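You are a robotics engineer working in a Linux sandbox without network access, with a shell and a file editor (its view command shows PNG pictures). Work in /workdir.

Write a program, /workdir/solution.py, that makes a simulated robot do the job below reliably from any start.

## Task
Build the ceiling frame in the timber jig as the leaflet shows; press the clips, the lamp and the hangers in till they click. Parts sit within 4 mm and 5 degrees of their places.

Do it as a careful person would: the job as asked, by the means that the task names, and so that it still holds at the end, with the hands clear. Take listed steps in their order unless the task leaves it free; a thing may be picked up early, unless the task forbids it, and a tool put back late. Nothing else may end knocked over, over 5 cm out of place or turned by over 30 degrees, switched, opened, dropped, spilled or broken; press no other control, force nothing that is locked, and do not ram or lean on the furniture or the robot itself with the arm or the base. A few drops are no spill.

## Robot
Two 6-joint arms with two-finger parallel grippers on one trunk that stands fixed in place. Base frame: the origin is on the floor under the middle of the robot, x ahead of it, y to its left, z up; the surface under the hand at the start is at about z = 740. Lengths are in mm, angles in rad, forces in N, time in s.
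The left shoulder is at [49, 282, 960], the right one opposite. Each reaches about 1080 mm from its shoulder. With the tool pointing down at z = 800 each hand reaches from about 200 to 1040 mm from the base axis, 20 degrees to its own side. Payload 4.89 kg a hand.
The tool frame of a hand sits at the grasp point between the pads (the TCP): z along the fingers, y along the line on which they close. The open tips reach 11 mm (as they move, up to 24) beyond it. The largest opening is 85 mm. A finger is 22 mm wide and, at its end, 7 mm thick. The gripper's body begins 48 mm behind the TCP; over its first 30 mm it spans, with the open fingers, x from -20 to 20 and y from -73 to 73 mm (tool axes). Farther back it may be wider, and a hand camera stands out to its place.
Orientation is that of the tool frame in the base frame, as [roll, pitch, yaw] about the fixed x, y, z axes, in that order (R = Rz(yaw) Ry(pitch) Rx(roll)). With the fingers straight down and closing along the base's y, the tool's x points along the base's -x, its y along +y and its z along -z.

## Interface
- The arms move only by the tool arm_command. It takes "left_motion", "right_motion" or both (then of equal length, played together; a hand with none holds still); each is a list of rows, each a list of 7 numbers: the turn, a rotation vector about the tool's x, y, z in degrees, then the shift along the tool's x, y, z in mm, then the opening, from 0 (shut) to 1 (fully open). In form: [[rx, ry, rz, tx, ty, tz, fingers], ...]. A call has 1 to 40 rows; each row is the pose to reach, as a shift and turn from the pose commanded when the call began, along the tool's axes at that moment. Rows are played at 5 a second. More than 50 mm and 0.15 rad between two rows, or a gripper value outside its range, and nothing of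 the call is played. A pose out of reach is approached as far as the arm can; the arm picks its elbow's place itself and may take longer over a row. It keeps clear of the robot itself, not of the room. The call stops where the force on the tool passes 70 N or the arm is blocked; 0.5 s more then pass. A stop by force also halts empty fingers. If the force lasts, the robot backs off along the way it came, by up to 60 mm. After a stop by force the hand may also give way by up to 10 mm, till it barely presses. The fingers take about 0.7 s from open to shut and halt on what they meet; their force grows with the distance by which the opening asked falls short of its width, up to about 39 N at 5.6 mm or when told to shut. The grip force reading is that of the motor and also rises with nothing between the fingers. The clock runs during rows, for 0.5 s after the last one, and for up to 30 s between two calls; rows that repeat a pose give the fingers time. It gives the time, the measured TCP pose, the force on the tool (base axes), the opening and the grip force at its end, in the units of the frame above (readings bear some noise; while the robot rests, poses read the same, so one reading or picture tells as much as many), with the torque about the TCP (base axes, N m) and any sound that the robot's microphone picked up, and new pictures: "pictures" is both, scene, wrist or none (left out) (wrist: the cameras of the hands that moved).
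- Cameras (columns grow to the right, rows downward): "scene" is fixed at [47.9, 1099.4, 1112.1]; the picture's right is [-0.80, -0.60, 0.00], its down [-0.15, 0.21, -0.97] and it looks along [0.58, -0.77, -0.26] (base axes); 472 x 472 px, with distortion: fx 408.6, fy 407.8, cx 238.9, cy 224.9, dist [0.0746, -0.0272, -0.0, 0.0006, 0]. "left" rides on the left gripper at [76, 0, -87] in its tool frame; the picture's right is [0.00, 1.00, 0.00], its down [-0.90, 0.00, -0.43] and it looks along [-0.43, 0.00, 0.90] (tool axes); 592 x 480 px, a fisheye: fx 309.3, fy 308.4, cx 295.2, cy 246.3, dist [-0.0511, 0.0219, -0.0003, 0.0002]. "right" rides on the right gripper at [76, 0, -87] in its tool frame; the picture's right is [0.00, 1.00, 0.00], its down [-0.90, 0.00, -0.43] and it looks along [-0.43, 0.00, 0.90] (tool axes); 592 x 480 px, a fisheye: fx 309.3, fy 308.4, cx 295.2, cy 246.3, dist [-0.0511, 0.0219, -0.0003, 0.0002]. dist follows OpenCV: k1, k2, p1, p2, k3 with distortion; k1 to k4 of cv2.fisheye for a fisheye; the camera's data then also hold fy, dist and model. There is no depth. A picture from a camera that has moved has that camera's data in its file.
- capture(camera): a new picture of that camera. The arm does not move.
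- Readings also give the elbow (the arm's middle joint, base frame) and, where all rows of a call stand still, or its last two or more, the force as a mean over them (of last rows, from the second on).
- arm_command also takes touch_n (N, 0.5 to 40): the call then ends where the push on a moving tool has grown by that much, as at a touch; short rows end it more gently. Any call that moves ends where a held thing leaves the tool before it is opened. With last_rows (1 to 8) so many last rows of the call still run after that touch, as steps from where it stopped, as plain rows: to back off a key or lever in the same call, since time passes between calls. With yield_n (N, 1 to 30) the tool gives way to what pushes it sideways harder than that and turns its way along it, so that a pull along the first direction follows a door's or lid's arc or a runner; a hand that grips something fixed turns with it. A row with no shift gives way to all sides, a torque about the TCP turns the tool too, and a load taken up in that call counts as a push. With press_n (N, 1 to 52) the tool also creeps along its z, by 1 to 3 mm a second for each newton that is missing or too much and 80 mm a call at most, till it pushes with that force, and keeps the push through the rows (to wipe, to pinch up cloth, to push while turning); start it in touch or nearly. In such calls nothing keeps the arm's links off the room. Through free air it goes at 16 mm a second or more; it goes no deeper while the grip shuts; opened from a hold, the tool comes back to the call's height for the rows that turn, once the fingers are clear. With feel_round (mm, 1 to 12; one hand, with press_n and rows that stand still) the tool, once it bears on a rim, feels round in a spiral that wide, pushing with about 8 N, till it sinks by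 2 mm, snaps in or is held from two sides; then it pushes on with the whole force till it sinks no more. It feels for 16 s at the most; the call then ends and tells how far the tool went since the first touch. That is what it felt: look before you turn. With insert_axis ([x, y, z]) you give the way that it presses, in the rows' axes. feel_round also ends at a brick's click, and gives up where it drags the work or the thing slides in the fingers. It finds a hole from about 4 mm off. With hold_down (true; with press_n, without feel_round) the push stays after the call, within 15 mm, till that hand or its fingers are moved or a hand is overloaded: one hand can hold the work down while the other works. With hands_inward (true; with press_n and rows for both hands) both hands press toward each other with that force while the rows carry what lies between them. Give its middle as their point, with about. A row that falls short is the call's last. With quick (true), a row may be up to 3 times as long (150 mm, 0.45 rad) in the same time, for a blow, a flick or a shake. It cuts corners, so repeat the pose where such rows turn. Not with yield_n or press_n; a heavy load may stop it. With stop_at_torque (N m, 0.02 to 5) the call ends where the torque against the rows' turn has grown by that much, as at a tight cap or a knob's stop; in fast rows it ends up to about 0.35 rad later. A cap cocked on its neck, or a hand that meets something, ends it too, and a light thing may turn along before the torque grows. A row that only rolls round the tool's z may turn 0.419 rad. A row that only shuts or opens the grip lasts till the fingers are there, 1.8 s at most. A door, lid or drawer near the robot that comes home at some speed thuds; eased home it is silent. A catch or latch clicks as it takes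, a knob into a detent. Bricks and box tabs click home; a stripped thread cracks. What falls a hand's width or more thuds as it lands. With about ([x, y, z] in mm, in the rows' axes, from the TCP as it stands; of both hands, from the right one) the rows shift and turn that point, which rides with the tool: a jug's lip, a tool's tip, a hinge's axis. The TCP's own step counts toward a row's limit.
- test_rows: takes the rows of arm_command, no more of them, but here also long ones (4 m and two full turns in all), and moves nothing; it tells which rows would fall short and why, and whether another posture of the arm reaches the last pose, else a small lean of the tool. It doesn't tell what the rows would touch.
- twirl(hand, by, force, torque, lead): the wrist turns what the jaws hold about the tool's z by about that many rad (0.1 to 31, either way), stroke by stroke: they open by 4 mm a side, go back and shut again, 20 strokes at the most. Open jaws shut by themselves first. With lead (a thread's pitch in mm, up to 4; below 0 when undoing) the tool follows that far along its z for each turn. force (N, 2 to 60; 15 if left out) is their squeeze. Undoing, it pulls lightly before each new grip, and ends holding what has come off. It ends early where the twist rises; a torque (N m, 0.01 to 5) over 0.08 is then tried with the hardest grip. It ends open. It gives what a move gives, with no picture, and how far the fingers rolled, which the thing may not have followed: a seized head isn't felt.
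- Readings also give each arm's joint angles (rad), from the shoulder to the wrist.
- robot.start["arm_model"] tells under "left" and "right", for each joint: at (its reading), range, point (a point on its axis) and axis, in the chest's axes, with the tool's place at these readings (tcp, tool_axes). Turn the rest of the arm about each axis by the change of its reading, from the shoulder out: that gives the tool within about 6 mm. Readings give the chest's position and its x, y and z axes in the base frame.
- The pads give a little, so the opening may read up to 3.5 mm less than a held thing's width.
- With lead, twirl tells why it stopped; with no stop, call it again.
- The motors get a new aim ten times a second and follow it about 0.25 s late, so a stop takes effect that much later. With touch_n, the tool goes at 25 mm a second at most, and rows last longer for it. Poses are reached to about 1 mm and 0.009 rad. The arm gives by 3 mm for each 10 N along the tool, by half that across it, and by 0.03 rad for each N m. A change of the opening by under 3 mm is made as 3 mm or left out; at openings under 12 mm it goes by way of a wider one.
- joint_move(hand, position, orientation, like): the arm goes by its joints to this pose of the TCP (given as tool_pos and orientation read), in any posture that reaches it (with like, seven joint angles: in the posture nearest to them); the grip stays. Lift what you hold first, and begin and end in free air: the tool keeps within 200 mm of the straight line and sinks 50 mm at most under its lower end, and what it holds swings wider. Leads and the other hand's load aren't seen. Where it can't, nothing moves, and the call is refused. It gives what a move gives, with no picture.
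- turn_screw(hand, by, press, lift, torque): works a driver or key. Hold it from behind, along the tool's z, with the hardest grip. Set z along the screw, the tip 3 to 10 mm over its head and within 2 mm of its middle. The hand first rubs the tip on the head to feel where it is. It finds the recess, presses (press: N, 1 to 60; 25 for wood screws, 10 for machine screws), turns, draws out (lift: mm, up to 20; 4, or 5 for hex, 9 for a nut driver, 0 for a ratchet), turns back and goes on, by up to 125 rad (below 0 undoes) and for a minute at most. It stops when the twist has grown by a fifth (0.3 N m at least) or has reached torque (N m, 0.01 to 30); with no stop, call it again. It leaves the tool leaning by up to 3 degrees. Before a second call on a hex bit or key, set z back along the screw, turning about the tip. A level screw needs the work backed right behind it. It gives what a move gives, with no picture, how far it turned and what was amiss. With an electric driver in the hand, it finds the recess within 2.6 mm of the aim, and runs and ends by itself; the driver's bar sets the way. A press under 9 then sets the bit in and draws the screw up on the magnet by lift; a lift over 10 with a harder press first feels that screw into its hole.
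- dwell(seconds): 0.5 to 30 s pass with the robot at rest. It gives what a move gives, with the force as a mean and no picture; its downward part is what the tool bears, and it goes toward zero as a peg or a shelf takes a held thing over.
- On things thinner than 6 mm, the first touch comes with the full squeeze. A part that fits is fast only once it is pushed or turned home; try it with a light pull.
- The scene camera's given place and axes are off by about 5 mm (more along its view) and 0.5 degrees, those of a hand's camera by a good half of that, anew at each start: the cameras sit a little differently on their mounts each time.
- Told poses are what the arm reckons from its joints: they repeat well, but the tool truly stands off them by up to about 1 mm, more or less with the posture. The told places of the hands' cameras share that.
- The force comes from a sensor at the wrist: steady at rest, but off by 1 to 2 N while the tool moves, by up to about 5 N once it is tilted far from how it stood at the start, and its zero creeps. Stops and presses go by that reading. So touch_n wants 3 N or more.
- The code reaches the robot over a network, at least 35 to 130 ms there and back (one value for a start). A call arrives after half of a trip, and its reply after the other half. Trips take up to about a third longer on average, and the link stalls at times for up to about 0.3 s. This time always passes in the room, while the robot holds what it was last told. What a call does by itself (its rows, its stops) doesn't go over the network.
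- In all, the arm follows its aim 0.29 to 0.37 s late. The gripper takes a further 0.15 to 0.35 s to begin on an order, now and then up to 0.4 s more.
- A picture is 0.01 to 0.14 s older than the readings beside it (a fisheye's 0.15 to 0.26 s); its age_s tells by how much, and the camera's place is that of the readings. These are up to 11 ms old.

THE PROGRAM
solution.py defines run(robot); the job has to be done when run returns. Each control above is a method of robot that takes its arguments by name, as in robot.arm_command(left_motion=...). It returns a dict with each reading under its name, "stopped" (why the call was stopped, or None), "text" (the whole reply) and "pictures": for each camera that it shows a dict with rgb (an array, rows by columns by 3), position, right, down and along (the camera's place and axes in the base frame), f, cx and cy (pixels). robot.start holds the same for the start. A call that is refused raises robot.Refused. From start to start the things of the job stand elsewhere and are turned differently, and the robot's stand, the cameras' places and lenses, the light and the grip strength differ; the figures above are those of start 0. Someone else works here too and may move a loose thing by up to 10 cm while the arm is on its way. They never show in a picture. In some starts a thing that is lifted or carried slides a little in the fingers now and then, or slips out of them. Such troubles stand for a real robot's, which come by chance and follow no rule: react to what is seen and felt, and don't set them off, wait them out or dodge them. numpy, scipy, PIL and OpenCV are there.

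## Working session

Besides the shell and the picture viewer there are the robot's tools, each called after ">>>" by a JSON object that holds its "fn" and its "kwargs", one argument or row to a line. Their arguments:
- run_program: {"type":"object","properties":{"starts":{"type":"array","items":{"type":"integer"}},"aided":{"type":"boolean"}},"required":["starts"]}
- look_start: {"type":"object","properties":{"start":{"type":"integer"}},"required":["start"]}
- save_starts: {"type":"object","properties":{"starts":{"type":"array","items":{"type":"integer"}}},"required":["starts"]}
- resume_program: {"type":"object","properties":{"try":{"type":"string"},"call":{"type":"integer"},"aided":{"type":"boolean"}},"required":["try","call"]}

Start 0 reads:
time: 0.0
left_tool_pos: [690.1, 237.2, 1011.1]
left_orientation: [3.141, 0.0, -3.141]
left_ft_force: [0.0, 0.0, 0.0]
left_torque: [0.0, 0.0, 0.0]
left_grip_width: 85.2
left_finger_force: 0.0
left_joint angles: [0.077, 0.394, 0.0, 1.433, 1.827, 1.571, 0.077]
left_elbow: [221.9, 400.9, 1352.0]
right_tool_pos: [636.8, -351.3, 1004.8]
right_orientation: [-3.141, 0.002, -3.141]
right_ft_force: [0.0, 0.0, 0.0]
right_torque: [0.0, 0.0, 0.0]
right_grip_width: 85.2
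right_finger_force: 0.0
right_joint angles: [-0.113, 0.223, 0.0, 1.679, 1.904, 1.571, -0.113]
right_elbow: [154.8, -424.0, 1373.7]
chest position: [-0.2, -0.1, 960.0]
chest axes: [[1.0, -0.0002, 0.0], [0.0002, 1.0, 0.0], [0.0, 0.0, 1.0]]
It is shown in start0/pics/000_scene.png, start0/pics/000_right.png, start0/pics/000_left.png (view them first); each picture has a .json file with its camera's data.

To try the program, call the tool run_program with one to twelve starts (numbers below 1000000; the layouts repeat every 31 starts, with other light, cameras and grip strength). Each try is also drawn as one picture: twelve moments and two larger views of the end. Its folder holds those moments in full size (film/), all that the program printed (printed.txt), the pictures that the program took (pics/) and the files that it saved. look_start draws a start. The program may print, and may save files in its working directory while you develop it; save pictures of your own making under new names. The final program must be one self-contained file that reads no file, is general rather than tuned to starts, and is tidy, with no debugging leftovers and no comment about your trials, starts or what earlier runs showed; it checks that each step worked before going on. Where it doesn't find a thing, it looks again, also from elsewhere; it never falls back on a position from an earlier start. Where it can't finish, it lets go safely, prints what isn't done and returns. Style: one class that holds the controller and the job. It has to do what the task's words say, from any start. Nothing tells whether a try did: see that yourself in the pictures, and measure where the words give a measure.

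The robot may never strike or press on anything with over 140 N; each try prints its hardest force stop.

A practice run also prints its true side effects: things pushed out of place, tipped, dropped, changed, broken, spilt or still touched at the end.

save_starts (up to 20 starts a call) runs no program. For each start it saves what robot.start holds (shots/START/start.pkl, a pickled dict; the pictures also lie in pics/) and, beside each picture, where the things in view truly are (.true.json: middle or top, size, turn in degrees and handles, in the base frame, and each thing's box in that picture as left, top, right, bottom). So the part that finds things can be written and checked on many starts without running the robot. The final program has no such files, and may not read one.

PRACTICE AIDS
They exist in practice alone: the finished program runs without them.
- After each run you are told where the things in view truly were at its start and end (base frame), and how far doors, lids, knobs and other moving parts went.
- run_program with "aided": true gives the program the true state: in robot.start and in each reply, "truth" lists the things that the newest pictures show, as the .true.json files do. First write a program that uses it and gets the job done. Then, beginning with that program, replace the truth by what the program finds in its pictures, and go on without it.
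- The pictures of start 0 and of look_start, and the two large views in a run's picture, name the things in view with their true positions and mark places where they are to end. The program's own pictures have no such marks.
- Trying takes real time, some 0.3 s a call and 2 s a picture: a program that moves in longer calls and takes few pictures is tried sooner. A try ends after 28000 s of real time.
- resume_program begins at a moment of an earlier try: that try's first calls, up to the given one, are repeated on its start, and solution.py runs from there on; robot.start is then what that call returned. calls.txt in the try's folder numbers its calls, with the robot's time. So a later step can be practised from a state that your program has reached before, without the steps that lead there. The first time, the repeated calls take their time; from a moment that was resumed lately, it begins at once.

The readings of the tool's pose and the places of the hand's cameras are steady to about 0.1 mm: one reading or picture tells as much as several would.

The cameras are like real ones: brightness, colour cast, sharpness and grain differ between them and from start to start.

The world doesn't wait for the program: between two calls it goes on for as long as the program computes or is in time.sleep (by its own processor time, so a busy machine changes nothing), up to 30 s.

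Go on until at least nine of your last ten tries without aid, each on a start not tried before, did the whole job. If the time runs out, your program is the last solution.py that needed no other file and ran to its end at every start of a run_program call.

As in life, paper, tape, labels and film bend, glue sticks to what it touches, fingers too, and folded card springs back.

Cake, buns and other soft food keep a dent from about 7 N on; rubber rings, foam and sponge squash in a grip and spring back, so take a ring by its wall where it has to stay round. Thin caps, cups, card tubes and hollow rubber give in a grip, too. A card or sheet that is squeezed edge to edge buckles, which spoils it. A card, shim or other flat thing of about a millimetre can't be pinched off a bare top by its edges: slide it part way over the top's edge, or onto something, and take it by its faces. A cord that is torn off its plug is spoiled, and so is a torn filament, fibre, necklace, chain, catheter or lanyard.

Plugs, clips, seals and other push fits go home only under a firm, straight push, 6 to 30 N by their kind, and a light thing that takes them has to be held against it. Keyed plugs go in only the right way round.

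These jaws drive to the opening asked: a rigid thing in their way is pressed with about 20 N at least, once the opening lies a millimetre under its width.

```bash
cd /workdir; ls -laR . | head -60; cat start0/pics/*.json; nproc; free -g; python3 -c "import cv2,scipy,numpy;print(cv2.__version__,scipy.__version__,numpy.__version__)"
```

```text
.:
total 16
drwxr-xr-x  4 agent agent 4096 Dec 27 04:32 .
drwxr-xr-x 22 root  root  4096 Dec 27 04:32 ..
drwxr-xr-x  2 agent agent 4096 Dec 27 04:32 pics
drwxr-xr-x  3 agent agent 4096 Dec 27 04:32 start0

./pics:
total 8
drwxr-xr-x 2 agent agent 4096 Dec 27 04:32 .
drwxr-xr-x 4 agent agent 4096 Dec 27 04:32 ..

./start0:
total 12
drwxr-xr-x 3 agent agent 4096 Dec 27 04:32 .
drwxr-xr-x 4 agent agent 4096 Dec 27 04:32 ..
drwxr-xr-x 2 agent agent 4096 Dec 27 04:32 pics

./start0/pics:
total 1108
drwxr-xr-x 2 agent agent   4096 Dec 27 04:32 .
drwxr-xr-x 3 agent agent   4096 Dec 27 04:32 ..
-rw-r--r-- 1 agent agent    269 Jan  1  1970 000_left.json
-rw-r--r-- 1 agent agent 418191 Jan  1  1970 000_left.png
-rw-r--r-- 1 agent agent    271 Jan  1  1970 000_right.json
-rw-r--r-- 1 agent agent 351868 Jan  1  1970 000_right.png
-rw-r--r-- 1 agent agent    273 Jan  1  1970 000_scene.json
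-rw-r--r-- 1 agent agent 339694 Jan  1  1970 000_scene.png
{"position": [614.6, 238.3, 1097.6], "right": [-0.0005, 1.0, -0.0002], "down": [0.9036, 0.0006, 0.4285], "along": [0.4285, -0.0, -0.9036], "f": 309.3, "cx": 295.2, "cy": 246.3, "fy": 308.4, "dist": [-0.0511, 0.0219, -0.0003, 0.0002], "model": "fisheye", "age_s": 0.173}{"position": [561.0, -351.9, 1090.6], "right": [-0.0003, 1.0, -0.0005], "down": [0.903, 0.0005, 0.4295], "along": [0.4295, -0.0003, -0.903], "f": 309.3, "cx": 295.2, "cy": 246.3, "fy": 308.4, "dist": [-0.0511, 0.0219, -0.0003, 0.0002], "model": "fisheye", "age_s": 0.252}{"position": [47.9, 1099.4, 1112.1], "right": [-0.8011, -0.5985, 0.0], "down": [-0.1536, 0.2055, -0.9665], "along": [0.5785, -0.7743, -0.2566], "f": 408.6, "cx": 238.9, "cy": 224.9, "fy": 407.8, "dist": [0.0746, -0.0272, -0.0, 0.0006, 0], "model": "radial", "age_s": 0.087}2
               total        used        free      shared  buff/cache   available
Mem:               3           0           3           0           0           3
Swap:              0           0           0
4.12.0 1.16.1 2.3.5
```

View /workdir/start0/pics/000_scene.png

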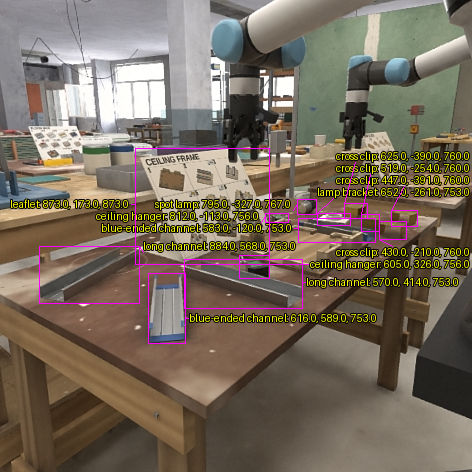

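View /workdir/start0/pics/000_right.png

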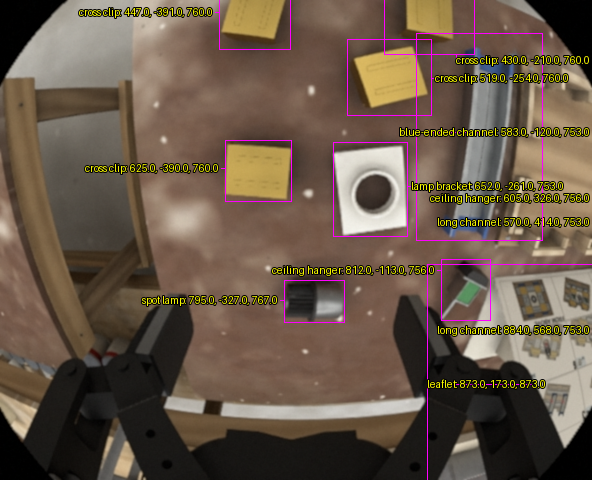

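View /workdir/start0/pics/000_left.png

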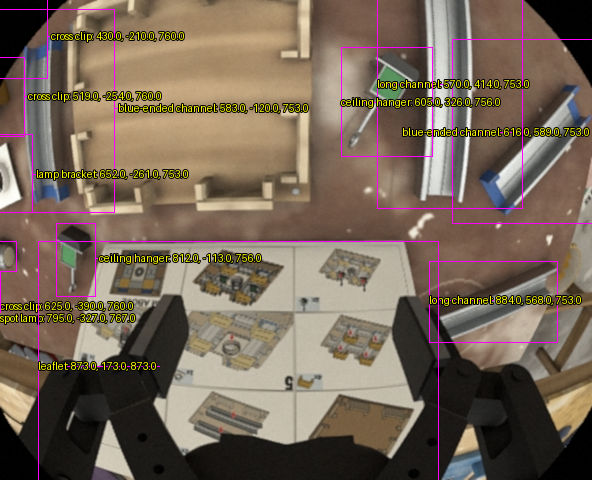

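>>> {"fn": "save_starts", "kwargs": {
  "starts": [0,1,2,3,4,5,6,7,8,9,10,11,12,13,14,15,16,17,18,19]
}}

```text
shots/0: start.pkl, pics/000_scene.true.json, pics/000_right.true.json, pics/000_left.true.json
shots/1: start.pkl, pics/000_scene.true.json, pics/000_right.true.json, pics/000_left.true.json
shots/2: start.pkl, pics/000_scene.true.json, pics/000_right.true.json, pics/000_left.true.json
shots/3: start.pkl, pics/000_scene.true.json, pics/000_right.true.json, pics/000_left.true.json
shots/4: start.pkl, pics/000_scene.true.json, pics/000_right.true.json, pics/000_left.true.json
shots/5: start.pkl, pics/000_scene.true.json, pics/000_right.true.json, pics/000_left.true.json
shots/6: start.pkl, pics/000_scene.true.json, pics/000_right.true.json, pics/000_left.true.json
shots/7: start.pkl, pics/000_scene.true.json, pics/000_right.true.json, pics/000_left.true.json
shots/8: start.pkl, pics/000_scene.true.json, pics/000_right.true.json, pics/000_left.true.json
shots/9: start.pkl, pics/000_scene.true.json, pics/000_right.true.json, pics/000_left.true.json
shots/10: start.pkl, pics/000_scene.true.json, pics/000_right.true.json, pics/000_left.true.json
shots/11: start.pkl, pics/000_scene.true.json, pics/000_right.true.json, pics/000_left.true.json
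shots/12: start.pkl, pics/000_scene.true.json, pics/000_right.true.json, pics/000_left.true.json
shots/13: start.pkl, pics/000_scene.true.json, pics/000_right.true.json, pics/000_left.true.json
shots/14: start.pkl, pics/000_scene.true.json, pics/000_right.true.json, pics/000_left.true.json
shots/15: start.pkl, pics/000_scene.true.json, pics/000_right.true.json, pics/000_left.true.json
shots/16: start.pkl, pics/000_scene.true.json, pics/000_right.true.json, pics/000_left.true.json
shots/17: start.pkl, pics/000_scene.true.json, pics/000_right.true.json, pics/000_left.true.json
shots/18: start.pkl, pics/000_scene.true.json, pics/000_right.true.json, pics/000_left.true.json
shots/19: start.pkl, pics/000_scene.true.json, pics/000_right.true.json, pics/000_left.true.json
```

>>> {"fn": "save_starts", "kwargs": {
  "starts": [20,21,22,23,24,25,26,27,28,29,30]
}}

```text
shots/20: start.pkl, pics/000_scene.true.json, pics/000_right.true.json, pics/000_left.true.json
shots/21: start.pkl, pics/000_scene.true.json, pics/000_right.true.json, pics/000_left.true.json
shots/22: start.pkl, pics/000_scene.true.json, pics/000_right.true.json, pics/000_left.true.json
shots/23: start.pkl, pics/000_scene.true.json, pics/000_right.true.json, pics/000_left.true.json
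shots/24: start.pkl, pics/000_scene.true.json, pics/000_right.true.json, pics/000_left.true.json
shots/25: start.pkl, pics/000_scene.true.json, pics/000_right.true.json, pics/000_left.true.json
shots/26: start.pkl, pics/000_scene.true.json, pics/000_right.true.json, pics/000_left.true.json
shots/27: start.pkl, pics/000_scene.true.json, pics/000_right.true.json, pics/000_left.true.json
shots/28: start.pkl, pics/000_scene.true.json, pics/000_right.true.json, pics/000_left.true.json
shots/29: start.pkl, pics/000_scene.true.json, pics/000_right.true.json, pics/000_left.true.json
shots/30: start.pkl, pics/000_scene.true.json, pics/000_right.true.json, pics/000_left.true.json
```

```bash
cd /workdir; cat shots/0/pics/000_scene.true.json; echo; cat shots/0/pics/000_left.true.json; echo; python3 -c "
import pickle
s=pickle.load(open('shots/0/start.pkl','rb'))
for k,v in s.items():
    if k=='pictures':
        for c,p in v.items(): print(c,{a:(b if a!='rgb' else b.shape) for a,b in p.items()})
    else: print(k,repr(v))
"
```

```text
{"time_s": 0.0, "things": [{"name": "long channel", "centre": [884.0, 568.0, 753.0], "size": [280.0, 60.0, 27.0], "yaw": 109.0, "tilt": 0, "foot_top_z": [740.0, 767.0], "box": [39, 246, 139, 303]}, {"name": "blue-ended channel", "centre": [616.0, 589.0, 753.0], "size": [240.0, 60.0, 27.0], "yaw": 136.0, "tilt": 0, "foot_top_z": [740.0, 767.0], "box": [148, 273, 185, 343]}, {"name": "long channel", "centre": [570.0, 414.0, 753.0], "size": [280.0, 60.0, 27.0], "yaw": 1.0, "tilt": 0, "foot_top_z": [740.0, 767.0], "box": [184, 259, 302, 308]}, {"name": "blue-ended channel", "centre": [583.0, -120.0, 753.0], "size": [240.0, 60.0, 27.0], "yaw": 177.0, "tilt": 0, "foot_top_z": [740.0, 767.0], "box": [298, 218, 375, 242]}, {"name": "lamp bracket", "centre":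 [652.0, -261.0, 753.0], "size": [80.0, 100.0, 26.0], "yaw": 99.0, "tilt": 0, "foot_top_z": [740.0, 766.0], "box": [317, 213, 350, 225]}, {"name": "cross clip", "centre": [430.0, -210.0, 760.0], "size": [67.0, 54.0, 41.0], "yaw": -1.0, "tilt": 0, "foot_top_z": [740.0, 781.0], "box": [379, 221, 406, 239]}, {"name": "cross clip", "centre": [447.0, -391.0, 760.0], "size": [67.0, 54.0, 41.0], "yaw": 167.0, "tilt": 0, "foot_top_z": [740.0, 781.0], "box": [391, 210, 417, 226]}, {"name": "ceiling hanger", "centre": [605.0, 326.0, 756.0], "size": [32.0, 56.0, 120.0], "yaw": -15.0, "tilt": 90, "foot_top_z": [740.0, 772.0], "box": [239, 255, 269, 278]}, {"name": "cross clip", "centre": [519.0, -254.0, 760.0], "size": [67.0, 54.0, 41.0], "yaw": -70.0, "tilt": 0, "foot_top_z": [740.0, 781.0], "box": [361, 214, 379, 231]}, {"name": "cross clip", "centre": [625.0, -390.0, 760.0], "size": [67.0, 54.0, 41.0], "yaw": 84.0, "tilt": 0, "foot_top_z": [740.0, 781.0], "box": [344, 203, 367, 218]}, {"name": "ceiling hanger", "centre": [812.0, -113.0, 756.0], "size": [32.0, 56.0, 120.0], "yaw": -12.0, "tilt": 90, "foot_top_z": [740.0, 772.0], "box": [265, 213, 288, 222]}, {"name": "spot lamp", "centre": [795.0, -327.0, 767.0], "size": [54.0, 54.0, 70.0], "yaw": 83.0, "tilt": 83, "foot_top_z": [736.0, 798.0], "box": [297, 199, 316, 214]}, {"name": "leaflet", "centre": [873.0, 173.0, 873.0], "size": [420.0, 193.0, 265.0], "yaw": -89.0, "tilt": 0, "foot_top_z": [740.0, 1005.0], "box": [135, 148, 269, 264]}]}
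{"time_s": 0.0, "things": [{"name": "long channel", "centre": [884.0, 568.0, 753.0], "size": [280.0, 60.0, 27.0], "yaw": 109.0, "tilt": 0, "foot_top_z": [740.0, 767.0], "box": [429, 261, 557, 342]}, {"name": "blue-ended channel", "centre": [616.0, 589.0, 753.0], "size": [240.0, 60.0, 27.0], "yaw": 136.0, "tilt": 0, "foot_top_z": [740.0, 767.0], "box": [452, 39, 606, 223]}, {"name": "long channel", "centre": [570.0, 414.0, 753.0], "size": [280.0, 60.0, 27.0], "yaw": 1.0, "tilt": 0, "foot_top_z": [740.0, 767.0], "box": [377, -35, 522, 208]}, {"name": "blue-ended channel", "centre": [583.0, -120.0, 753.0], "size": [240.0, 60.0, 27.0], "yaw": 177.0, "tilt": 0, "foot_top_z": [740.0, 767.0], "box": [-13, 9, 114, 212]}, {"name": "lamp bracket", "centre": [652.0, -261.0, 753.0], "size": [80.0, 100.0, 26.0], "yaw": 99.0, "tilt": 0, "foot_top_z": [740.0, 766.0], "box": [-22, 134, 32, 212]}, {"name": "cross clip", "centre": [430.0, -210.0, 760.0], "size": [67.0, 54.0, 41.0], "yaw": -1.0, "tilt": 0, "foot_top_z": [740.0, 781.0], "box": [-17, -6, 47, 78]}, {"name": "cross clip", "centre": [447.0, -391.0, 760.0], "size": [67.0, 54.0, 41.0], "yaw": 167.0, "tilt": 0, "foot_top_z": [740.0, 781.0]}, {"name": "ceiling hanger", "centre": [605.0, 326.0, 756.0], "size": [32.0, 56.0, 120.0], "yaw": -15.0, "tilt": 90, "foot_top_z": [740.0, 772.0], "box": [341, 47, 432, 156]}, {"name": "cross clip", "centre": [519.0, -254.0, 760.0], "size": [67.0, 54.0, 41.0], "yaw": -70.0, "tilt": 0, "foot_top_z": [740.0, 781.0], "box": [-33, 57, 24, 136]}, {"name": "cross clip", "centre": [625.0, -390.0, 760.0], "size": [67.0, 54.0, 41.0], "yaw": 84.0, "tilt": 0, "foot_top_z": [740.0, 781.0], "box": [-42, 152, -15, 192]}, {"name": "ceiling hanger", "centre": [812.0, -113.0, 756.0], "size": [32.0, 56.0, 120.0],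 "yaw": -12.0, "tilt": 90, "foot_top_z": [740.0, 772.0], "box": [56, 223, 95, 296]}, {"name": "spot lamp", "centre": [795.0, -327.0, 767.0], "size": [54.0, 54.0, 70.0], "yaw": 83.0, "tilt": 83, "foot_top_z": [736.0, 798.0], "box": [-19, 241, 16, 271]}, {"name": "leaflet", "centre": [873.0, 173.0, 873.0], "size": [420.0, 193.0, 265.0], "yaw": -89.0, "tilt": 0, "foot_top_z": [740.0, 1005.0], "box": [38, 241, 438, 490]}]}
stopped None
text 'time: 0.0\nleft_tool_pos: [690.1, 237.2, 1011.1]\nleft_orientation: [3.141, 0.0, -3.141]\nleft_ft_force: [0.0, 0.0, 0.0]\nleft_torque: [0.0, 0.0, 0.0]\nleft_grip_width: 85.2\nleft_finger_force: 0.0\nleft_joint angles: [0.077, 0.394, 0.0, 1.433, 1.827, 1.571, 0.077]\nleft_elbow: [221.9, 400.9, 1352.0]\nright_tool_pos: [636.8, -351.3, 1004.8]\nright_orientation: [-3.141, 0.002, -3.141]\nright_ft_force: [0.0, 0.0, 0.0]\nright_torque: [0.0, 0.0, 0.0]\nright_grip_width: 85.2\nright_finger_force: 0.0\nright_joint angles: [-0.113, 0.223, 0.0, 1.679, 1.904, 1.571, -0.113]\nright_elbow: [154.8, -424.0, 1373.7]\nchest position: [-0.2, -0.1, 960.0]\nchest axes: [[1.0, -0.0002, 0.0], [0.0002, 1.0, 0.0], [0.0, 0.0, 1.0]]'
time 0.0
left_tool_pos [690.1, 237.2, 1011.1]
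left_orientation [3.141, 0.0, -3.141]
left_ft_force [0.0, 0.0, 0.0]
left_torque [0.0, 0.0, 0.0]
left_grip_width 85.2
left_finger_force 0.0
left_joint angles [0.077, 0.394, 0.0, 1.433, 1.827, 1.571, 0.077]
left_elbow [221.9, 400.9, 1352.0]
right_tool_pos [636.8, -351.3, 1004.8]
right_orientation [-3.141, 0.002, -3.141]
right_ft_force [0.0, 0.0, 0.0]
right_torque [0.0, 0.0, 0.0]
right_grip_width 85.2
right_finger_force 0.0
right_joint angles [-0.113, 0.223, 0.0, 1.679, 1.904, 1.571, -0.113]
right_elbow [154.8, -424.0, 1373.7]
chest position [-0.2, -0.1, 960.0]
chest axes [[1.0, -0.0002, 0.0], [0.0002, 1.0, 0.0], [0.0, 0.0, 1.0]]
scene {'position': array([  47.9, 1099.4, 1112.1]), 'right': array([-0.8011, -0.5985,  0.    ]), 'down': array([-0.1536,  0.2055, -0.9665]), 'along': array([ 0.5785, -0.7743, -0.2566]), 'f': 408.6, 'cx': 238.9, 'cy': 224.9, 'fy': 407.8, 'dist': array([ 0.0746, -0.0272, -0.    ,  0.0006,  0.    ]), 'model': 'radial', 'age_s': 0.087, 'rgb': (472, 472, 3)}
right {'position': array([ 561. , -351.9, 1090.6]), 'right': array([-3.e-04,  1.e+00, -5.e-04]), 'down': array([9.030e-01, 5.000e-04, 4.295e-01]), 'along': array([ 4.295e-01, -3.000e-04, -9.030e-01]), 'f': 309.3, 'cx': 295.2, 'cy': 246.3, 'fy': 308.4, 'dist': array([-0.0511,  0.0219, -0.0003,  0.0002]), 'model': 'fisheye', 'age_s': 0.252, 'rgb': (480, 592, 3)}
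left {'position': array([ 614.6,  238.3, 1097.6]), 'right': array([-5.e-04,  1.e+00, -2.e-04]), 'down': array([9.036e-01, 6.000e-04, 4.285e-01]), 'along': array([ 0.4285, -0.    , -0.9036]), 'f': 309.3, 'cx': 295.2, 'cy': 246.3, 'fy': 308.4, 'dist': array([-0.0511,  0.0219, -0.0003,  0.0002]), 'model': 'fisheye', 'age_s': 0.173, 'rgb': (480, 592, 3)}
arm_model {'left': {'at': [0.07662, 0.39392, 0.0, 1.43326, 1.82719, 1.5708, 0.07662], 'range': [[-2.96706, 2.96706], [-1.65806, 1.95477], [0.0, 0.0], [0.03491, 2.86234], [-1.15192, 4.76475], [-2.96706, 2.96706], [-3.05433, 3.05433]], 'point': [[60.0, 420.0, 0.0], [49.4, 282.4, 0.0], [49.4, 282.4, 0.0], [222.1, 400.5, 392.5], [600.2, 371.5, 293.1], [590.5, 244.9, 293.1], [690.2, 237.3, 193.1]], 'axis': [[0.0, 0.0, -1.0], [0.0765, 0.9971, 0.0], [0.0, 0.0, 0.0], [0.0765, 0.9971, 0.0], [-0.0765, -0.9971, 0.0], [0.9971, -0.0765, 0.0001], [-0.0001, 0.0, 1.0]], 'slides': [False, False, False, False, False, False, False], 'tcp': [690.2, 237.2, 51.1], 'tool_axes': [[-1.0, -0.0001, -0.0001], [-0.0001, 1.0, 0.0], [0.0001, 0.0, -1.0]]}, 'right': {'at': [-0.11397, 0.22427, 0.0, 1.67883, 1.90415, 1.5708, -0.11397], 'range': [[-2.96706, 2.96706], [-1.65806, 1.95477], [0.0, 0.0], [0.03491, 2.86234], [-1.15192, 4.76475], [-2.96706, 2.96706], [-3.05433, 3.05433]], 'point': [[60.0, -420.0, 0.0], [75.7, -282.9, 0.0], [75.7, -282.9, 0.0], [154.7, -423.8, 414.4], [522.9, -465.9, 286.5], [537.3, -339.8, 286.5], [636.8, -351.1, 186.6]], 'axis': [[0.0, 0.0, 1.0], [0.1137, 0.9935, 0.0], [0.0, 0.0, 0.0], [0.1137, 0.9935, 0.0], [-0.1137, -0.9935, 0.0], [-0.9935, 0.1137, -0.001], [0.001, -0.0001, -1.0]], 'slides': [False, False, False, False, False, False, False], 'tcp': [636.9, -351.1, 44.5], 'tool_axes': [[-1.0, -0.0001, -0.001], [-0.0001, 1.0, -0.0001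], [0.001, -0.0001, -1.0]]}}
```

```bash
cd /workdir; cat > summ.py <<'E'
import json,pickle,glob
for s in range(31):
    T={}
    for c in ['scene','left','right']:
        for t in json.load(open(f'shots/{s}/pics/000_{c}.true.json'))['things']:
            T[(t['name'],tuple(t['centre']))]=t
    st=pickle.load(open(f'shots/{s}/start.pkl','rb'))
    print('==',s,st['left_tool_pos'],st['right_tool_pos'],st['chest position'],st['pictures']['scene']['position'])
    for k in sorted(T):
        t=T[k];print('   ',t['name'],t['centre'],t['size'],t['yaw'],t['tilt'],t['foot_top_z'],{a:b for a,b in t.items() if a not in('name','centre','size','yaw','tilt','foot_top_z','box')} or '')
E
python3 summ.py | head -170
```

```text
== 0 [690.1, 237.2, 1011.1] [636.8, -351.3, 1004.8] [-0.2, -0.1, 960.0] [  47.9 1099.4 1112.1]
    blue-ended channel [583.0, -120.0, 753.0] [240.0, 60.0, 27.0] 177.0 0 [740.0, 767.0] 
    blue-ended channel [616.0, 589.0, 753.0] [240.0, 60.0, 27.0] 136.0 0 [740.0, 767.0] 
    ceiling hanger [605.0, 326.0, 756.0] [32.0, 56.0, 120.0] -15.0 90 [740.0, 772.0] 
    ceiling hanger [812.0, -113.0, 756.0] [32.0, 56.0, 120.0] -12.0 90 [740.0, 772.0] 
    cross clip [430.0, -210.0, 760.0] [67.0, 54.0, 41.0] -1.0 0 [740.0, 781.0] 
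    cross clip [447.0, -391.0, 760.0] [67.0, 54.0, 41.0] 167.0 0 [740.0, 781.0] 
    cross clip [519.0, -254.0, 760.0] [67.0, 54.0, 41.0] -70.0 0 [740.0, 781.0] 
    cross clip [625.0, -390.0, 760.0] [67.0, 54.0, 41.0] 84.0 0 [740.0, 781.0] 
    lamp bracket [652.0, -261.0, 753.0] [80.0, 100.0, 26.0] 99.0 0 [740.0, 766.0] 
    leaflet [873.0, 173.0, 873.0] [420.0, 193.0, 265.0] -89.0 0 [740.0, 1005.0] 
    long channel [570.0, 414.0, 753.0] [280.0, 60.0, 27.0] 1.0 0 [740.0, 767.0] 
    long channel [884.0, 568.0, 753.0] [280.0, 60.0, 27.0] 109.0 0 [740.0, 767.0] 
    spot lamp [795.0, -327.0, 767.0] [54.0, 54.0, 70.0] 83.0 83 [736.0, 798.0] 
== 1 [635.8, 225.9, 1015.9] [493.7, -351.5, 1030.4] [0.0, 0.1, 960.0] [  -28.3 -1145.   2082.4]
    blue-ended channel [648.0, -114.0, 753.0] [240.0, 60.0, 27.0] -1.0 0 [740.0, 767.0] 
    blue-ended channel [755.0, 585.0, 753.0] [240.0, 60.0, 27.0] -75.0 0 [740.0, 767.0] 
    ceiling hanger [611.0, 638.0, 756.0] [32.0, 56.0, 120.0] -1.0 90 [740.0, 772.0] 
    ceiling hanger [836.0, -147.0, 756.0] [32.0, 56.0, 120.0] -75.0 90 [740.0, 772.0] 
    cross clip [532.0, -366.0, 760.0] [67.0, 54.0, 41.0] 36.0 0 [740.0, 781.0] 
    cross clip [647.0, -430.0, 760.0] [67.0, 54.0, 41.0] 69.0 0 [740.0, 781.0] 
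    cross clip [649.0, -224.0, 760.0] [67.0, 54.0, 41.0] -162.0 0 [740.0, 781.0] 
    cross clip [946.0, -378.0, 760.0] [67.0, 54.0, 41.0] 160.0 0 [740.0, 781.0] 
    lamp bracket [932.0, -263.0, 753.0] [80.0, 100.0, 26.0] -50.0 0 [740.0, 766.0] 
    long channel [647.0, 329.0, 753.0] [280.0, 60.0, 27.0] -4.0 0 [740.0, 767.0] 
    long channel [956.0, 499.0, 753.0] [280.0, 60.0, 27.0] 67.0 0 [740.0, 767.0] 
    spot lamp [540.0, -237.0, 767.0] [54.0, 54.0, 70.0] -118.0 83 [736.0, 798.0] 
== 2 [660.7, 182.1, 1053.6] [564.2, -271.8, 1070.4] [0.1, 0.0, 959.8] [ -36.2 -946.  2176.3]
    blue-ended channel [738.0, -122.0, 753.0] [240.0, 60.0, 27.0] -1.0 0 [740.0, 767.0] 
    blue-ended channel [853.0, 595.0, 753.0] [240.0, 60.0, 27.0] 105.0 0 [740.0, 767.0] 
    ceiling hanger [1016.0, -258.0, 756.0] [32.0, 56.0, 120.0] -55.0 90 [740.0, 772.0] 
    ceiling hanger [1038.0, 385.0, 756.0] [32.0, 56.0, 120.0] 177.0 90 [740.0, 772.0] 
    cross clip [645.0, -309.0, 760.0] [67.0, 54.0, 41.0] -75.0 0 [740.0, 781.0] 
    cross clip [653.0, -207.0, 760.0] [67.0, 54.0, 41.0] -19.0 0 [740.0, 781.0] 
    cross clip [748.0, -279.0, 760.0] [67.0, 54.0, 41.0] 67.0 0 [740.0, 781.0] 
    cross clip [815.0, -438.0, 760.0] [67.0, 54.0, 41.0] 12.0 0 [740.0, 781.0] 
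    lamp bracket [886.0, -267.0, 753.0] [80.0, 100.0, 26.0] -112.0 0 [740.0, 766.0] 
    long channel [759.0, 418.0, 753.0] [280.0, 60.0, 27.0] -1.0 0 [740.0, 767.0] 
    long channel [777.0, 322.0, 753.0] [280.0, 60.0, 27.0] -1.0 0 [740.0, 767.0] 
    spot lamp [934.0, -108.0, 767.0] [54.0, 54.0, 70.0] 130.0 83 [736.0, 798.0] 
== 3 [561.9, 212.8, 1105.6] [573.2, -302.4, 1059.4] [-0.2, -0.1, 960.1] [ -42.  -869.5 2314.1]
    blue-ended channel [676.0, -115.0, 753.0] [240.0, 60.0, 27.0] 2.0 0 [740.0, 767.0] 
    blue-ended channel [688.0, 508.0, 753.0] [240.0, 60.0, 27.0] 1.0 0 [740.0, 767.0] 
    ceiling hanger [740.0, 630.0, 756.0] [32.0, 56.0, 120.0] -33.0 90 [740.0, 772.0] 
    ceiling hanger [888.0, -86.0, 756.0] [32.0, 56.0, 120.0] -117.0 90 [740.0, 772.0] 
    cross clip [582.0, -359.0, 760.0] [67.0, 54.0, 41.0] 87.0 0 [740.0, 781.0] 
    cross clip [589.0, -256.0, 760.0] [67.0, 54.0, 41.0] -160.0 0 [740.0, 781.0] 
    cross clip [743.0, -355.0, 760.0] [67.0, 54.0, 41.0] 64.0 0 [740.0, 781.0] 
    cross clip [755.0, -239.0, 760.0] [67.0, 54.0, 41.0] -101.0 0 [740.0, 781.0] 
    lamp bracket [865.0, -258.0, 753.0] [80.0, 100.0, 26.0] -104.0 0 [740.0, 766.0] 
    long channel [690.0, 310.0, 753.0] [280.0, 60.0, 27.0] -3.0 0 [740.0, 767.0] 
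    long channel [697.0, 406.0, 753.0] [280.0, 60.0, 27.0] -3.0 0 [740.0, 767.0] 
    spot lamp [918.0, -370.0, 767.0] [54.0, 54.0, 70.0] 105.0 83 [736.0, 798.0] 
== 4 [644.5, 244.7, 1076.1] [551.2, -278.8, 1025.5] [-0.1, -0.1, 960.1] [ 145.7 -398.9 2124. ]
    blue-ended channel [755.0, 612.0, 753.0] [240.0, 60.0, 27.0] -86.0 0 [740.0, 767.0] 
    blue-ended channel [757.0, -141.0, 753.0] [240.0, 60.0, 27.0] 171.0 0 [740.0, 767.0] 
    ceiling hanger [960.0, -426.0, 756.0] [32.0, 56.0, 120.0] 114.0 90 [740.0, 772.0] 
    ceiling hanger [1048.0, 537.0, 756.0] [32.0, 56.0, 120.0] -124.0 90 [740.0, 772.0] 
    cross clip [702.0, -253.0, 760.0] [67.0, 54.0, 41.0] -176.0 0 [740.0, 781.0] 
    cross clip [759.0, -421.0, 760.0] [67.0, 54.0, 41.0] 162.0 0 [740.0, 781.0] 
    cross clip [849.0, -280.0, 760.0] [67.0, 54.0, 41.0] -104.0 0 [740.0, 781.0] 
    cross clip [1011.0, -310.0, 760.0] [67.0, 54.0, 41.0] -163.0 0 [740.0, 781.0] 
    lamp bracket [970.0, -170.0, 753.0] [80.0, 100.0, 26.0] 127.0 0 [740.0, 766.0] 
    long channel [798.0, 321.0, 753.0] [280.0, 60.0, 27.0] -5.0 0 [740.0, 767.0] 
    long channel [821.0, 425.0, 753.0] [280.0, 60.0, 27.0] -3.0 0 [740.0, 767.0] 
    spot lamp [661.0, -371.0, 767.0] [54.0, 54.0, 70.0] -50.0 83 [736.0, 798.0] 
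== 5 [511.2, 229.7, 1089.8] [625.0, -283.7, 1039.3] [0.0, -0.0, 960.0] [ 235.2  939.8 1561. ]
    blue-ended channel [607.0, 646.0, 753.0] [240.0, 60.0, 27.0] -54.0 0 [740.0, 767.0] 
    blue-ended channel [609.0, -76.0, 753.0] [240.0, 60.0, 27.0] -1.0 0 [740.0, 767.0] 
    ceiling hanger [817.0, 121.0, 756.0] [32.0, 56.0, 120.0] 78.0 90 [740.0, 772.0] 
    ceiling hanger [831.0, 573.0, 756.0] [32.0, 56.0, 120.0] 6.0 90 [740.0, 772.0] 
    cross clip [513.0, -322.0, 760.0] [67.0, 54.0, 41.0] -53.0 0 [740.0, 781.0] 
    cross clip [571.0, -212.0, 760.0] [67.0, 54.0, 41.0] -71.0 0 [740.0, 781.0] 
    cross clip [613.0, -352.0, 760.0] [67.0, 54.0, 41.0] 39.0 0 [740.0, 781.0] 
    cross clip [920.0, -208.0, 760.0] [67.0, 54.0, 41.0] -79.0 0 [740.0, 781.0] 
    lamp bracket [705.0, -177.0, 753.0] [80.0, 100.0, 26.0] -92.0 0 [740.0, 766.0] 
    long channel [593.0, 457.0, 753.0] [280.0, 60.0, 27.0] -1.0 0 [740.0, 767.0] 
    long channel [651.0, 361.0, 753.0] [280.0, 60.0, 27.0] 1.0 0 [740.0, 767.0] 
    spot lamp [720.0, -287.0, 767.0] [54.0, 54.0, 70.0] -51.0 83 [736.0, 798.0] 
== 6 [646.0, 260.4, 1049.4] [506.1, -240.6, 1064.4] [0.0, -0.0, 960.0] [ -49.4 1106.9 1720.2]
    blue-ended channel [674.0, 660.0, 753.0] [240.0, 60.0, 27.0] 51.0 0 [740.0, 767.0] 
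    blue-ended channel [702.0, -70.0, 753.0] [240.0, 60.0, 27.0] -3.0 0 [740.0, 767.0] 
    ceiling hanger [757.0, -216.0, 756.0] [32.0, 56.0, 120.0] 77.0 90 [740.0, 772.0] 
    ceiling hanger [878.0, 627.0, 756.0] [32.0, 56.0, 120.0] -110.0 90 [740.0, 772.0] 
    cross clip [644.0, -158.0, 760.0] [67.0, 54.0, 41.0] -85.0 0 [740.0, 781.0] 
    cross clip [667.0, -384.0, 760.0] [67.0, 54.0, 41.0] 71.0 0 [740.0, 781.0] 
    cross clip [678.0, -265.0, 760.0] [67.0, 54.0, 41.0] 38.0 0 [740.0, 781.0] 
    cross clip [769.0, -363.0, 760.0] [67.0, 54.0, 41.0] -156.0 0 [740.0, 781.0] 
    lamp bracket [872.0, -215.0, 753.0] [80.0, 100.0, 26.0] 104.0 0 [740.0, 766.0] 
    long channel [736.0, 373.0, 753.0] [280.0, 60.0, 27.0] 3.0 0 [740.0, 767.0] 
    long channel [816.0, 470.0, 753.0] [280.0, 60.0, 27.0] 179.0 0 [740.0, 767.0] 
    spot lamp [577.0, -254.0, 767.0] [54.0, 54.0, 70.0] 108.0 83 [736.0, 798.0] 
== 7 [559.6, 39.8, 1068.3] [590.5, -493.5, 1097.8] [-0.3, -0.1, 960.1] [ 329.9  884.5 1519.4]
    blue-ended channel [632.0, -175.0, 753.0] [240.0, 60.0, 27.0] -5.0 0 [740.0, 767.0] 
    blue-ended channel [651.0, 540.0, 753.0] [240.0, 60.0, 27.0] 176.0 0 [740.0, 767.0] 
    ceiling hanger [858.0, -249.0, 756.0] [32.0, 56.0, 120.0] 108.0 90 [740.0, 772.0] 
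    ceiling hanger [872.0, 293.0, 756.0] [32.0, 56.0, 120.0] -57.0 90 [740.0, 772.0] 
    cross clip [552.0, -480.0, 760.0] [67.0, 54.0, 41.0] 6.0 0 [740.0, 781.0] 
    cross clip [566.0, -374.0, 760.0] [67.0, 54.0, 41.0] -83.0 0 [740.0, 781.0] 
    cross clip [633.0, -273.0, 760.0] [67.0, 54.0, 41.0] -100.0 0 [740.0, 781.0] 
    cross clip [731.0, -417.0, 760.0] [67.0, 54.0, 41.0] -114.0 0 [740.0, 781.0] 
    lamp bracket [747.0, -275.0, 753.0] [80.0, 100.0, 26.0] -87.0 0 [740.0, 766.0] 
    long channel [631.0, 267.0, 753.0] [280.0, 60.0, 27.0] -3.0 0 [740.0, 767.0] 
    long channel [654.0, 377.0, 753.0] [280.0, 60.0, 27.0] 169.0 0 [740.0, 767.0] 
    spot lamp [919.0, -386.0, 767.0] [54.0, 54.0, 70.0] 49.0 83 [736.0, 798.0] 
== 8 [556.3, 70.9, 1059.2] [646.4, -474.8, 1069.4] [0.1, -0.2, 959.7] [ 488.2  862.9 1438.4]
    blue-ended channel [777.0, 501.0, 753.0] [240.0, 60.0, 27.0] 165.0 0 [740.0, 767.0] 
    blue-ended channel [812.0, -166.0, 753.0] [240.0, 60.0, 27.0] 1.0 0 [740.0, 767.0] 
    ceiling hanger [801.0, -359.0, 756.0] [32.0, 56.0, 120.0] 17.0 90 [740.0, 772.0] 
    ceiling hanger [1005.0, 514.0, 756.0] [32.0, 56.0, 120.0] 47.0 90 [740.0, 772.0] 
    cross clip [683.0, -390.0, 760.0] [67.0, 54.0, 41.0] -176.0 0 [740.0, 781.0] 
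    cross clip [721.0, -262.0, 760.0] [67.0, 54.0, 41.0] 109.0 0 [740.0, 781.0] 
    cross clip [796.0, -460.0, 760.0] [67.0, 54.0, 41.0] -139.0 0 [740.0, 781.0] 
    cross clip [903.0, -481.0, 760.0] [67.0, 54.0, 41.0] -167.0 0 [740.0, 781.0] 
    lamp bracket [912.0, -302.0, 753.0] [80.0, 100.0, 26.0] -76.0 0 [740.0, 766.0] 
    long channel [783.0, 379.0, 753.0] [280.0, 60.0, 27.0] 4.0 0 [740.0, 767.0] 
    long channel [851.0, 269.0, 753.0] [280.0, 60.0, 27.0] -6.0 0 [740.0, 767.0] 
    spot lamp [1033.0, -230.0, 767.0] [54.0, 54.0, 70.0] -17.0 83 [736.0, 798.0] 
== 9 [580.2, 297.8, 1089.7] [650.3, -291.6, 1031.0] [-0.1, 0.1, 959.9] [ 397.1 1015.8 1525.3]
    blue-ended channel [682.0, -14.0, 753.0] [240.0, 60.0, 27.0] 0.0 0 [740.0, 767.0] 
    blue-ended channel [775.0, 641.0, 753.0] [240.0, 60.0, 27.0] 18.0 0 [740.0, 767.0] 
    ceiling hanger [887.0, -304.0, 756.0] [32.0, 56.0, 120.0] -124.0 90 [740.0, 772.0] 
    ceiling hanger [942.0, 473.0, 756.0] [32.0, 56.0, 120.0] -15.0 90 [740.0, 772.0] 
    cross clip [591.0, -104.0, 760.0] [67.0, 54.0, 41.0] 140.0 0 [740.0, 781.0] 
    cross clip [594.0, -224.0, 760.0] [67.0, 54.0, 41.0] 13.0 0 [740.0, 781.0] 
    cross clip [684.0, -217.0, 760.0] [67.0, 54.0, 41.0] -91.0 0 [740.0, 781.0] 
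    cross clip [728.0, -129.0, 760.0] [67.0, 54.0, 41.0] -101.0 0 [740.0, 781.0] 
    lamp bracket [902.0, -115.0, 753.0] [80.0, 100.0, 26.0] -72.0 0 [740.0, 766.0] 
    long channel [702.0, 518.0, 753.0] [280.0, 60.0, 27.0] -2.0 0 [740.0, 767.0] 
    long channel [711.0, 425.0, 753.0] [280.0, 60.0, 27.0] 2.0 0 [740.0, 767.0] 
    spot lamp [702.0, -310.0, 767.0] [54.0, 54.0, 70.0] 45.0 83 [736.0, 798.0] 
== 10 [545.3, 129.7, 997.5] [508.0, -326.8, 1064.4] [0.1, 0.0, 960.2] [ 685.5 -860.9 1492.3]
    blue-ended channel [708.0, -191.0, 753.0] [240.0, 60.0, 27.0] -3.0 0 [740.0, 767.0] 
    blue-ended channel [735.0, 454.0, 753.0] [240.0, 60.0, 27.0] -1.0 0 [740.0, 767.0] 
    ceiling hanger [985.0, 464.0, 756.0] [32.0, 56.0, 120.0] 173.0 90 [740.0, 772.0] 
    ceiling hanger [1033.0, -134.0, 756.0] [32.0, 56.0, 120.0] -7.0 90 [740.0, 772.0] 
    cross clip [630.0, -355.0, 760.0] [67.0, 54.0, 41.0] -67.0 0 [740.0, 781.0] 
    cross clip [678.0, -473.0, 760.0] [67.0, 54.0, 41.0] -64.0 0 [740.0, 781.0] 
    cross clip [810.0, -302.0, 760.0] [67.0, 54.0, 41.0] -32.0 0 [740.0, 781.0] 
    cross clip [976.0, -451.0, 760.0] [67.0, 54.0, 41.0] 81.0 0 [740.0, 781.0] 
    lamp bracket [1030.0, -274.0, 753.0] [80.0, 100.0, 26.0] 155.0 0 [740.0, 766.0] 
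    long channel [736.0, 268.0, 753.0] [280.0, 60.0, 27.0] 1.0 0 [740.0, 767.0] 
    long channel [752.0, 356.0, 753.0] [280.0, 60.0, 27.0] -4.0 0 [740.0, 767.0] 
    spot lamp [817.0, -491.0, 767.0] [54.0, 54.0, 70.0] -88.0 83 [736.0, 798.0] 
== 11 [539.6, 151.1, 1036.4] [581.2, -285.9, 1033.0] [0.0, -0.1, 960.0] [ 553.8 -683.3 1582.6]
    blue-ended channel [721.0, -125.0, 753.0] [240.0, 60.0, 27.0] -4.0 0 [740.0, 767.0] 
    blue-ended channel [762.0, 577.0, 753.0] [240.0, 60.0, 27.0] 122.0 0 [740.0, 767.0] 
    ceiling hanger [927.0, 652.0, 756.0] [32.0, 56.0, 120.0] -69.0 90 [740.0, 772.0] 
    ceiling hanger [1036.0, -266.0, 756.0] [32.0, 56.0, 120.0] -112.0 90 [740.0, 772.0] 
    cross clip [618.0, -315.0, 760.0] [67.0, 54.0, 41.0] -95.0 0 [740.0, 781.0] 
    cross clip [658.0, -221.0, 760.0] [67.0, 54.0, 41.0] 143.0 0 [740.0, 781.0] 
    cross clip [752.0, -351.0, 760.0] [67.0, 54.0, 41.0] 26.0 0 [740.0, 781.0] 
    cross clip [878.0, -389.0, 760.0] [67.0, 54.0, 41.0] 15.0 0 [740.0, 781.0] 
    lamp bracket [899.0, -254.0, 753.0] [80.0, 100.0, 26.0] -78.0 0 [740.0, 766.0] 
    long channel [808.0, 402.0, 753.0] [280.0, 60.0, 27.0] 1.0 0 [740.0, 767.0] 
    long channel [858.0, 320.0, 753.0] [280.0, 60.0, 27.0] 1.0 0 [740.0, 767.0] 
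    spot lamp [941.0, -120.0, 767.0] [54.0, 54.0, 70.0] 108.0 83 [736.0, 798.0] 
== 12 [585.7, 111.7, 1012.1] [574.2, -358.1, 1009.7] [-0.1, -0.1, 960.1] [ 358.2  797.7 2053.2]
    blue-ended channel [697.0, -181.0, 753.0] [240.0, 60.0, 27.0] -3.0 0 [740.0, 767.0] 
    blue-ended channel [779.0, 556.0, 753.0] [240.0, 60.0, 27.0] 9.0 0 [740.0, 767.0] 
    ceiling hanger [917.0, -197.0, 756.0] [32.0, 56.0, 120.0] -100.0 90 [740.0, 772.0] 
    ceiling hanger [1019.0, 387.0, 756.0] [32.0, 56.0, 120.0] -11.0 92 [737.0, 775.0] 
    cross clip [607.0, -265.0, 760.0] [67.0, 54.0, 41.0] -90.0 0 [740.0, 781.0] 
    cross clip [618.0, -452.0, 760.0] [67.0, 54.0, 41.0] 88.0 0 [740.0, 781.0] 
    cross clip [694.0, -323.0, 760.0] [67.0, 54.0, 41.0] -35.0 0 [740.0, 781.0] 
    cross clip [732.0, -491.0, 760.0] [67.0, 54.0, 41.0] 178.0 0 [740.0, 781.0] 
    lamp bracket [817.0, -324.0, 753.0] [80.0, 100.0, 26.0] -103.0 0 [740.0, 766.0] 
    long channel [683.0, 285.0, 753.0] [280.0, 60.0, 27.0] 1.0 0 [740.0, 767.0] 
    long channel [828.0, 393.0, 753.0] [280.0, 60.0, 27.0] -11.0 0 [740.0, 767.0] 
    spot lamp [949.0, -359.0, 767.0] [54.0, 54.0, 70.0] -53.0 83 [736.0, 798.0] Traceback (most recent call last):
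  File "/workdir/summ.py", line 10, in <module>
    t=T[k];print('   ',t['name'],t['centre'],t['size'],t['yaw'],t['tilt'],t['foot_top_z'],{a:b for a,b in t.items() if a not in('name','centre','size','yaw','tilt','foot_top_z','box')} or '')
           ~~~~~^^^^^^^^^^^^^^^^^^^^^^^^^^^^^^^^^^^^^^^^^^^^^^^^^^^^^^^^^^^^^^^^^^^^^^^^^^^^^^^^^^^^^^^^^^^^^^^^^^^^^^^^^^^^^^^^^^^^^^^^^^^^^^^^^^^^^^^^^^^^^^^^^^^^^^^^^^^^^^^^^^^^^^^^^^^^^^^
BrokenPipeError: [Errno 32] Broken pipe
```

```bash
cd /workdir; mkdir -p v; python3 -c "
from PIL import Image
for g in range(2):
    W=Image.new('RGB',(472*4,472*4))
    for i in range(16):
        s=g*16+i
        if s>30: break
        W.paste(Image.open(f'shots/{s}/pics/000_scene.png'),(i%4*472,i//4*472))
    W.save(f'v/sc{g}.png')
"
```

```text
(no output)
```

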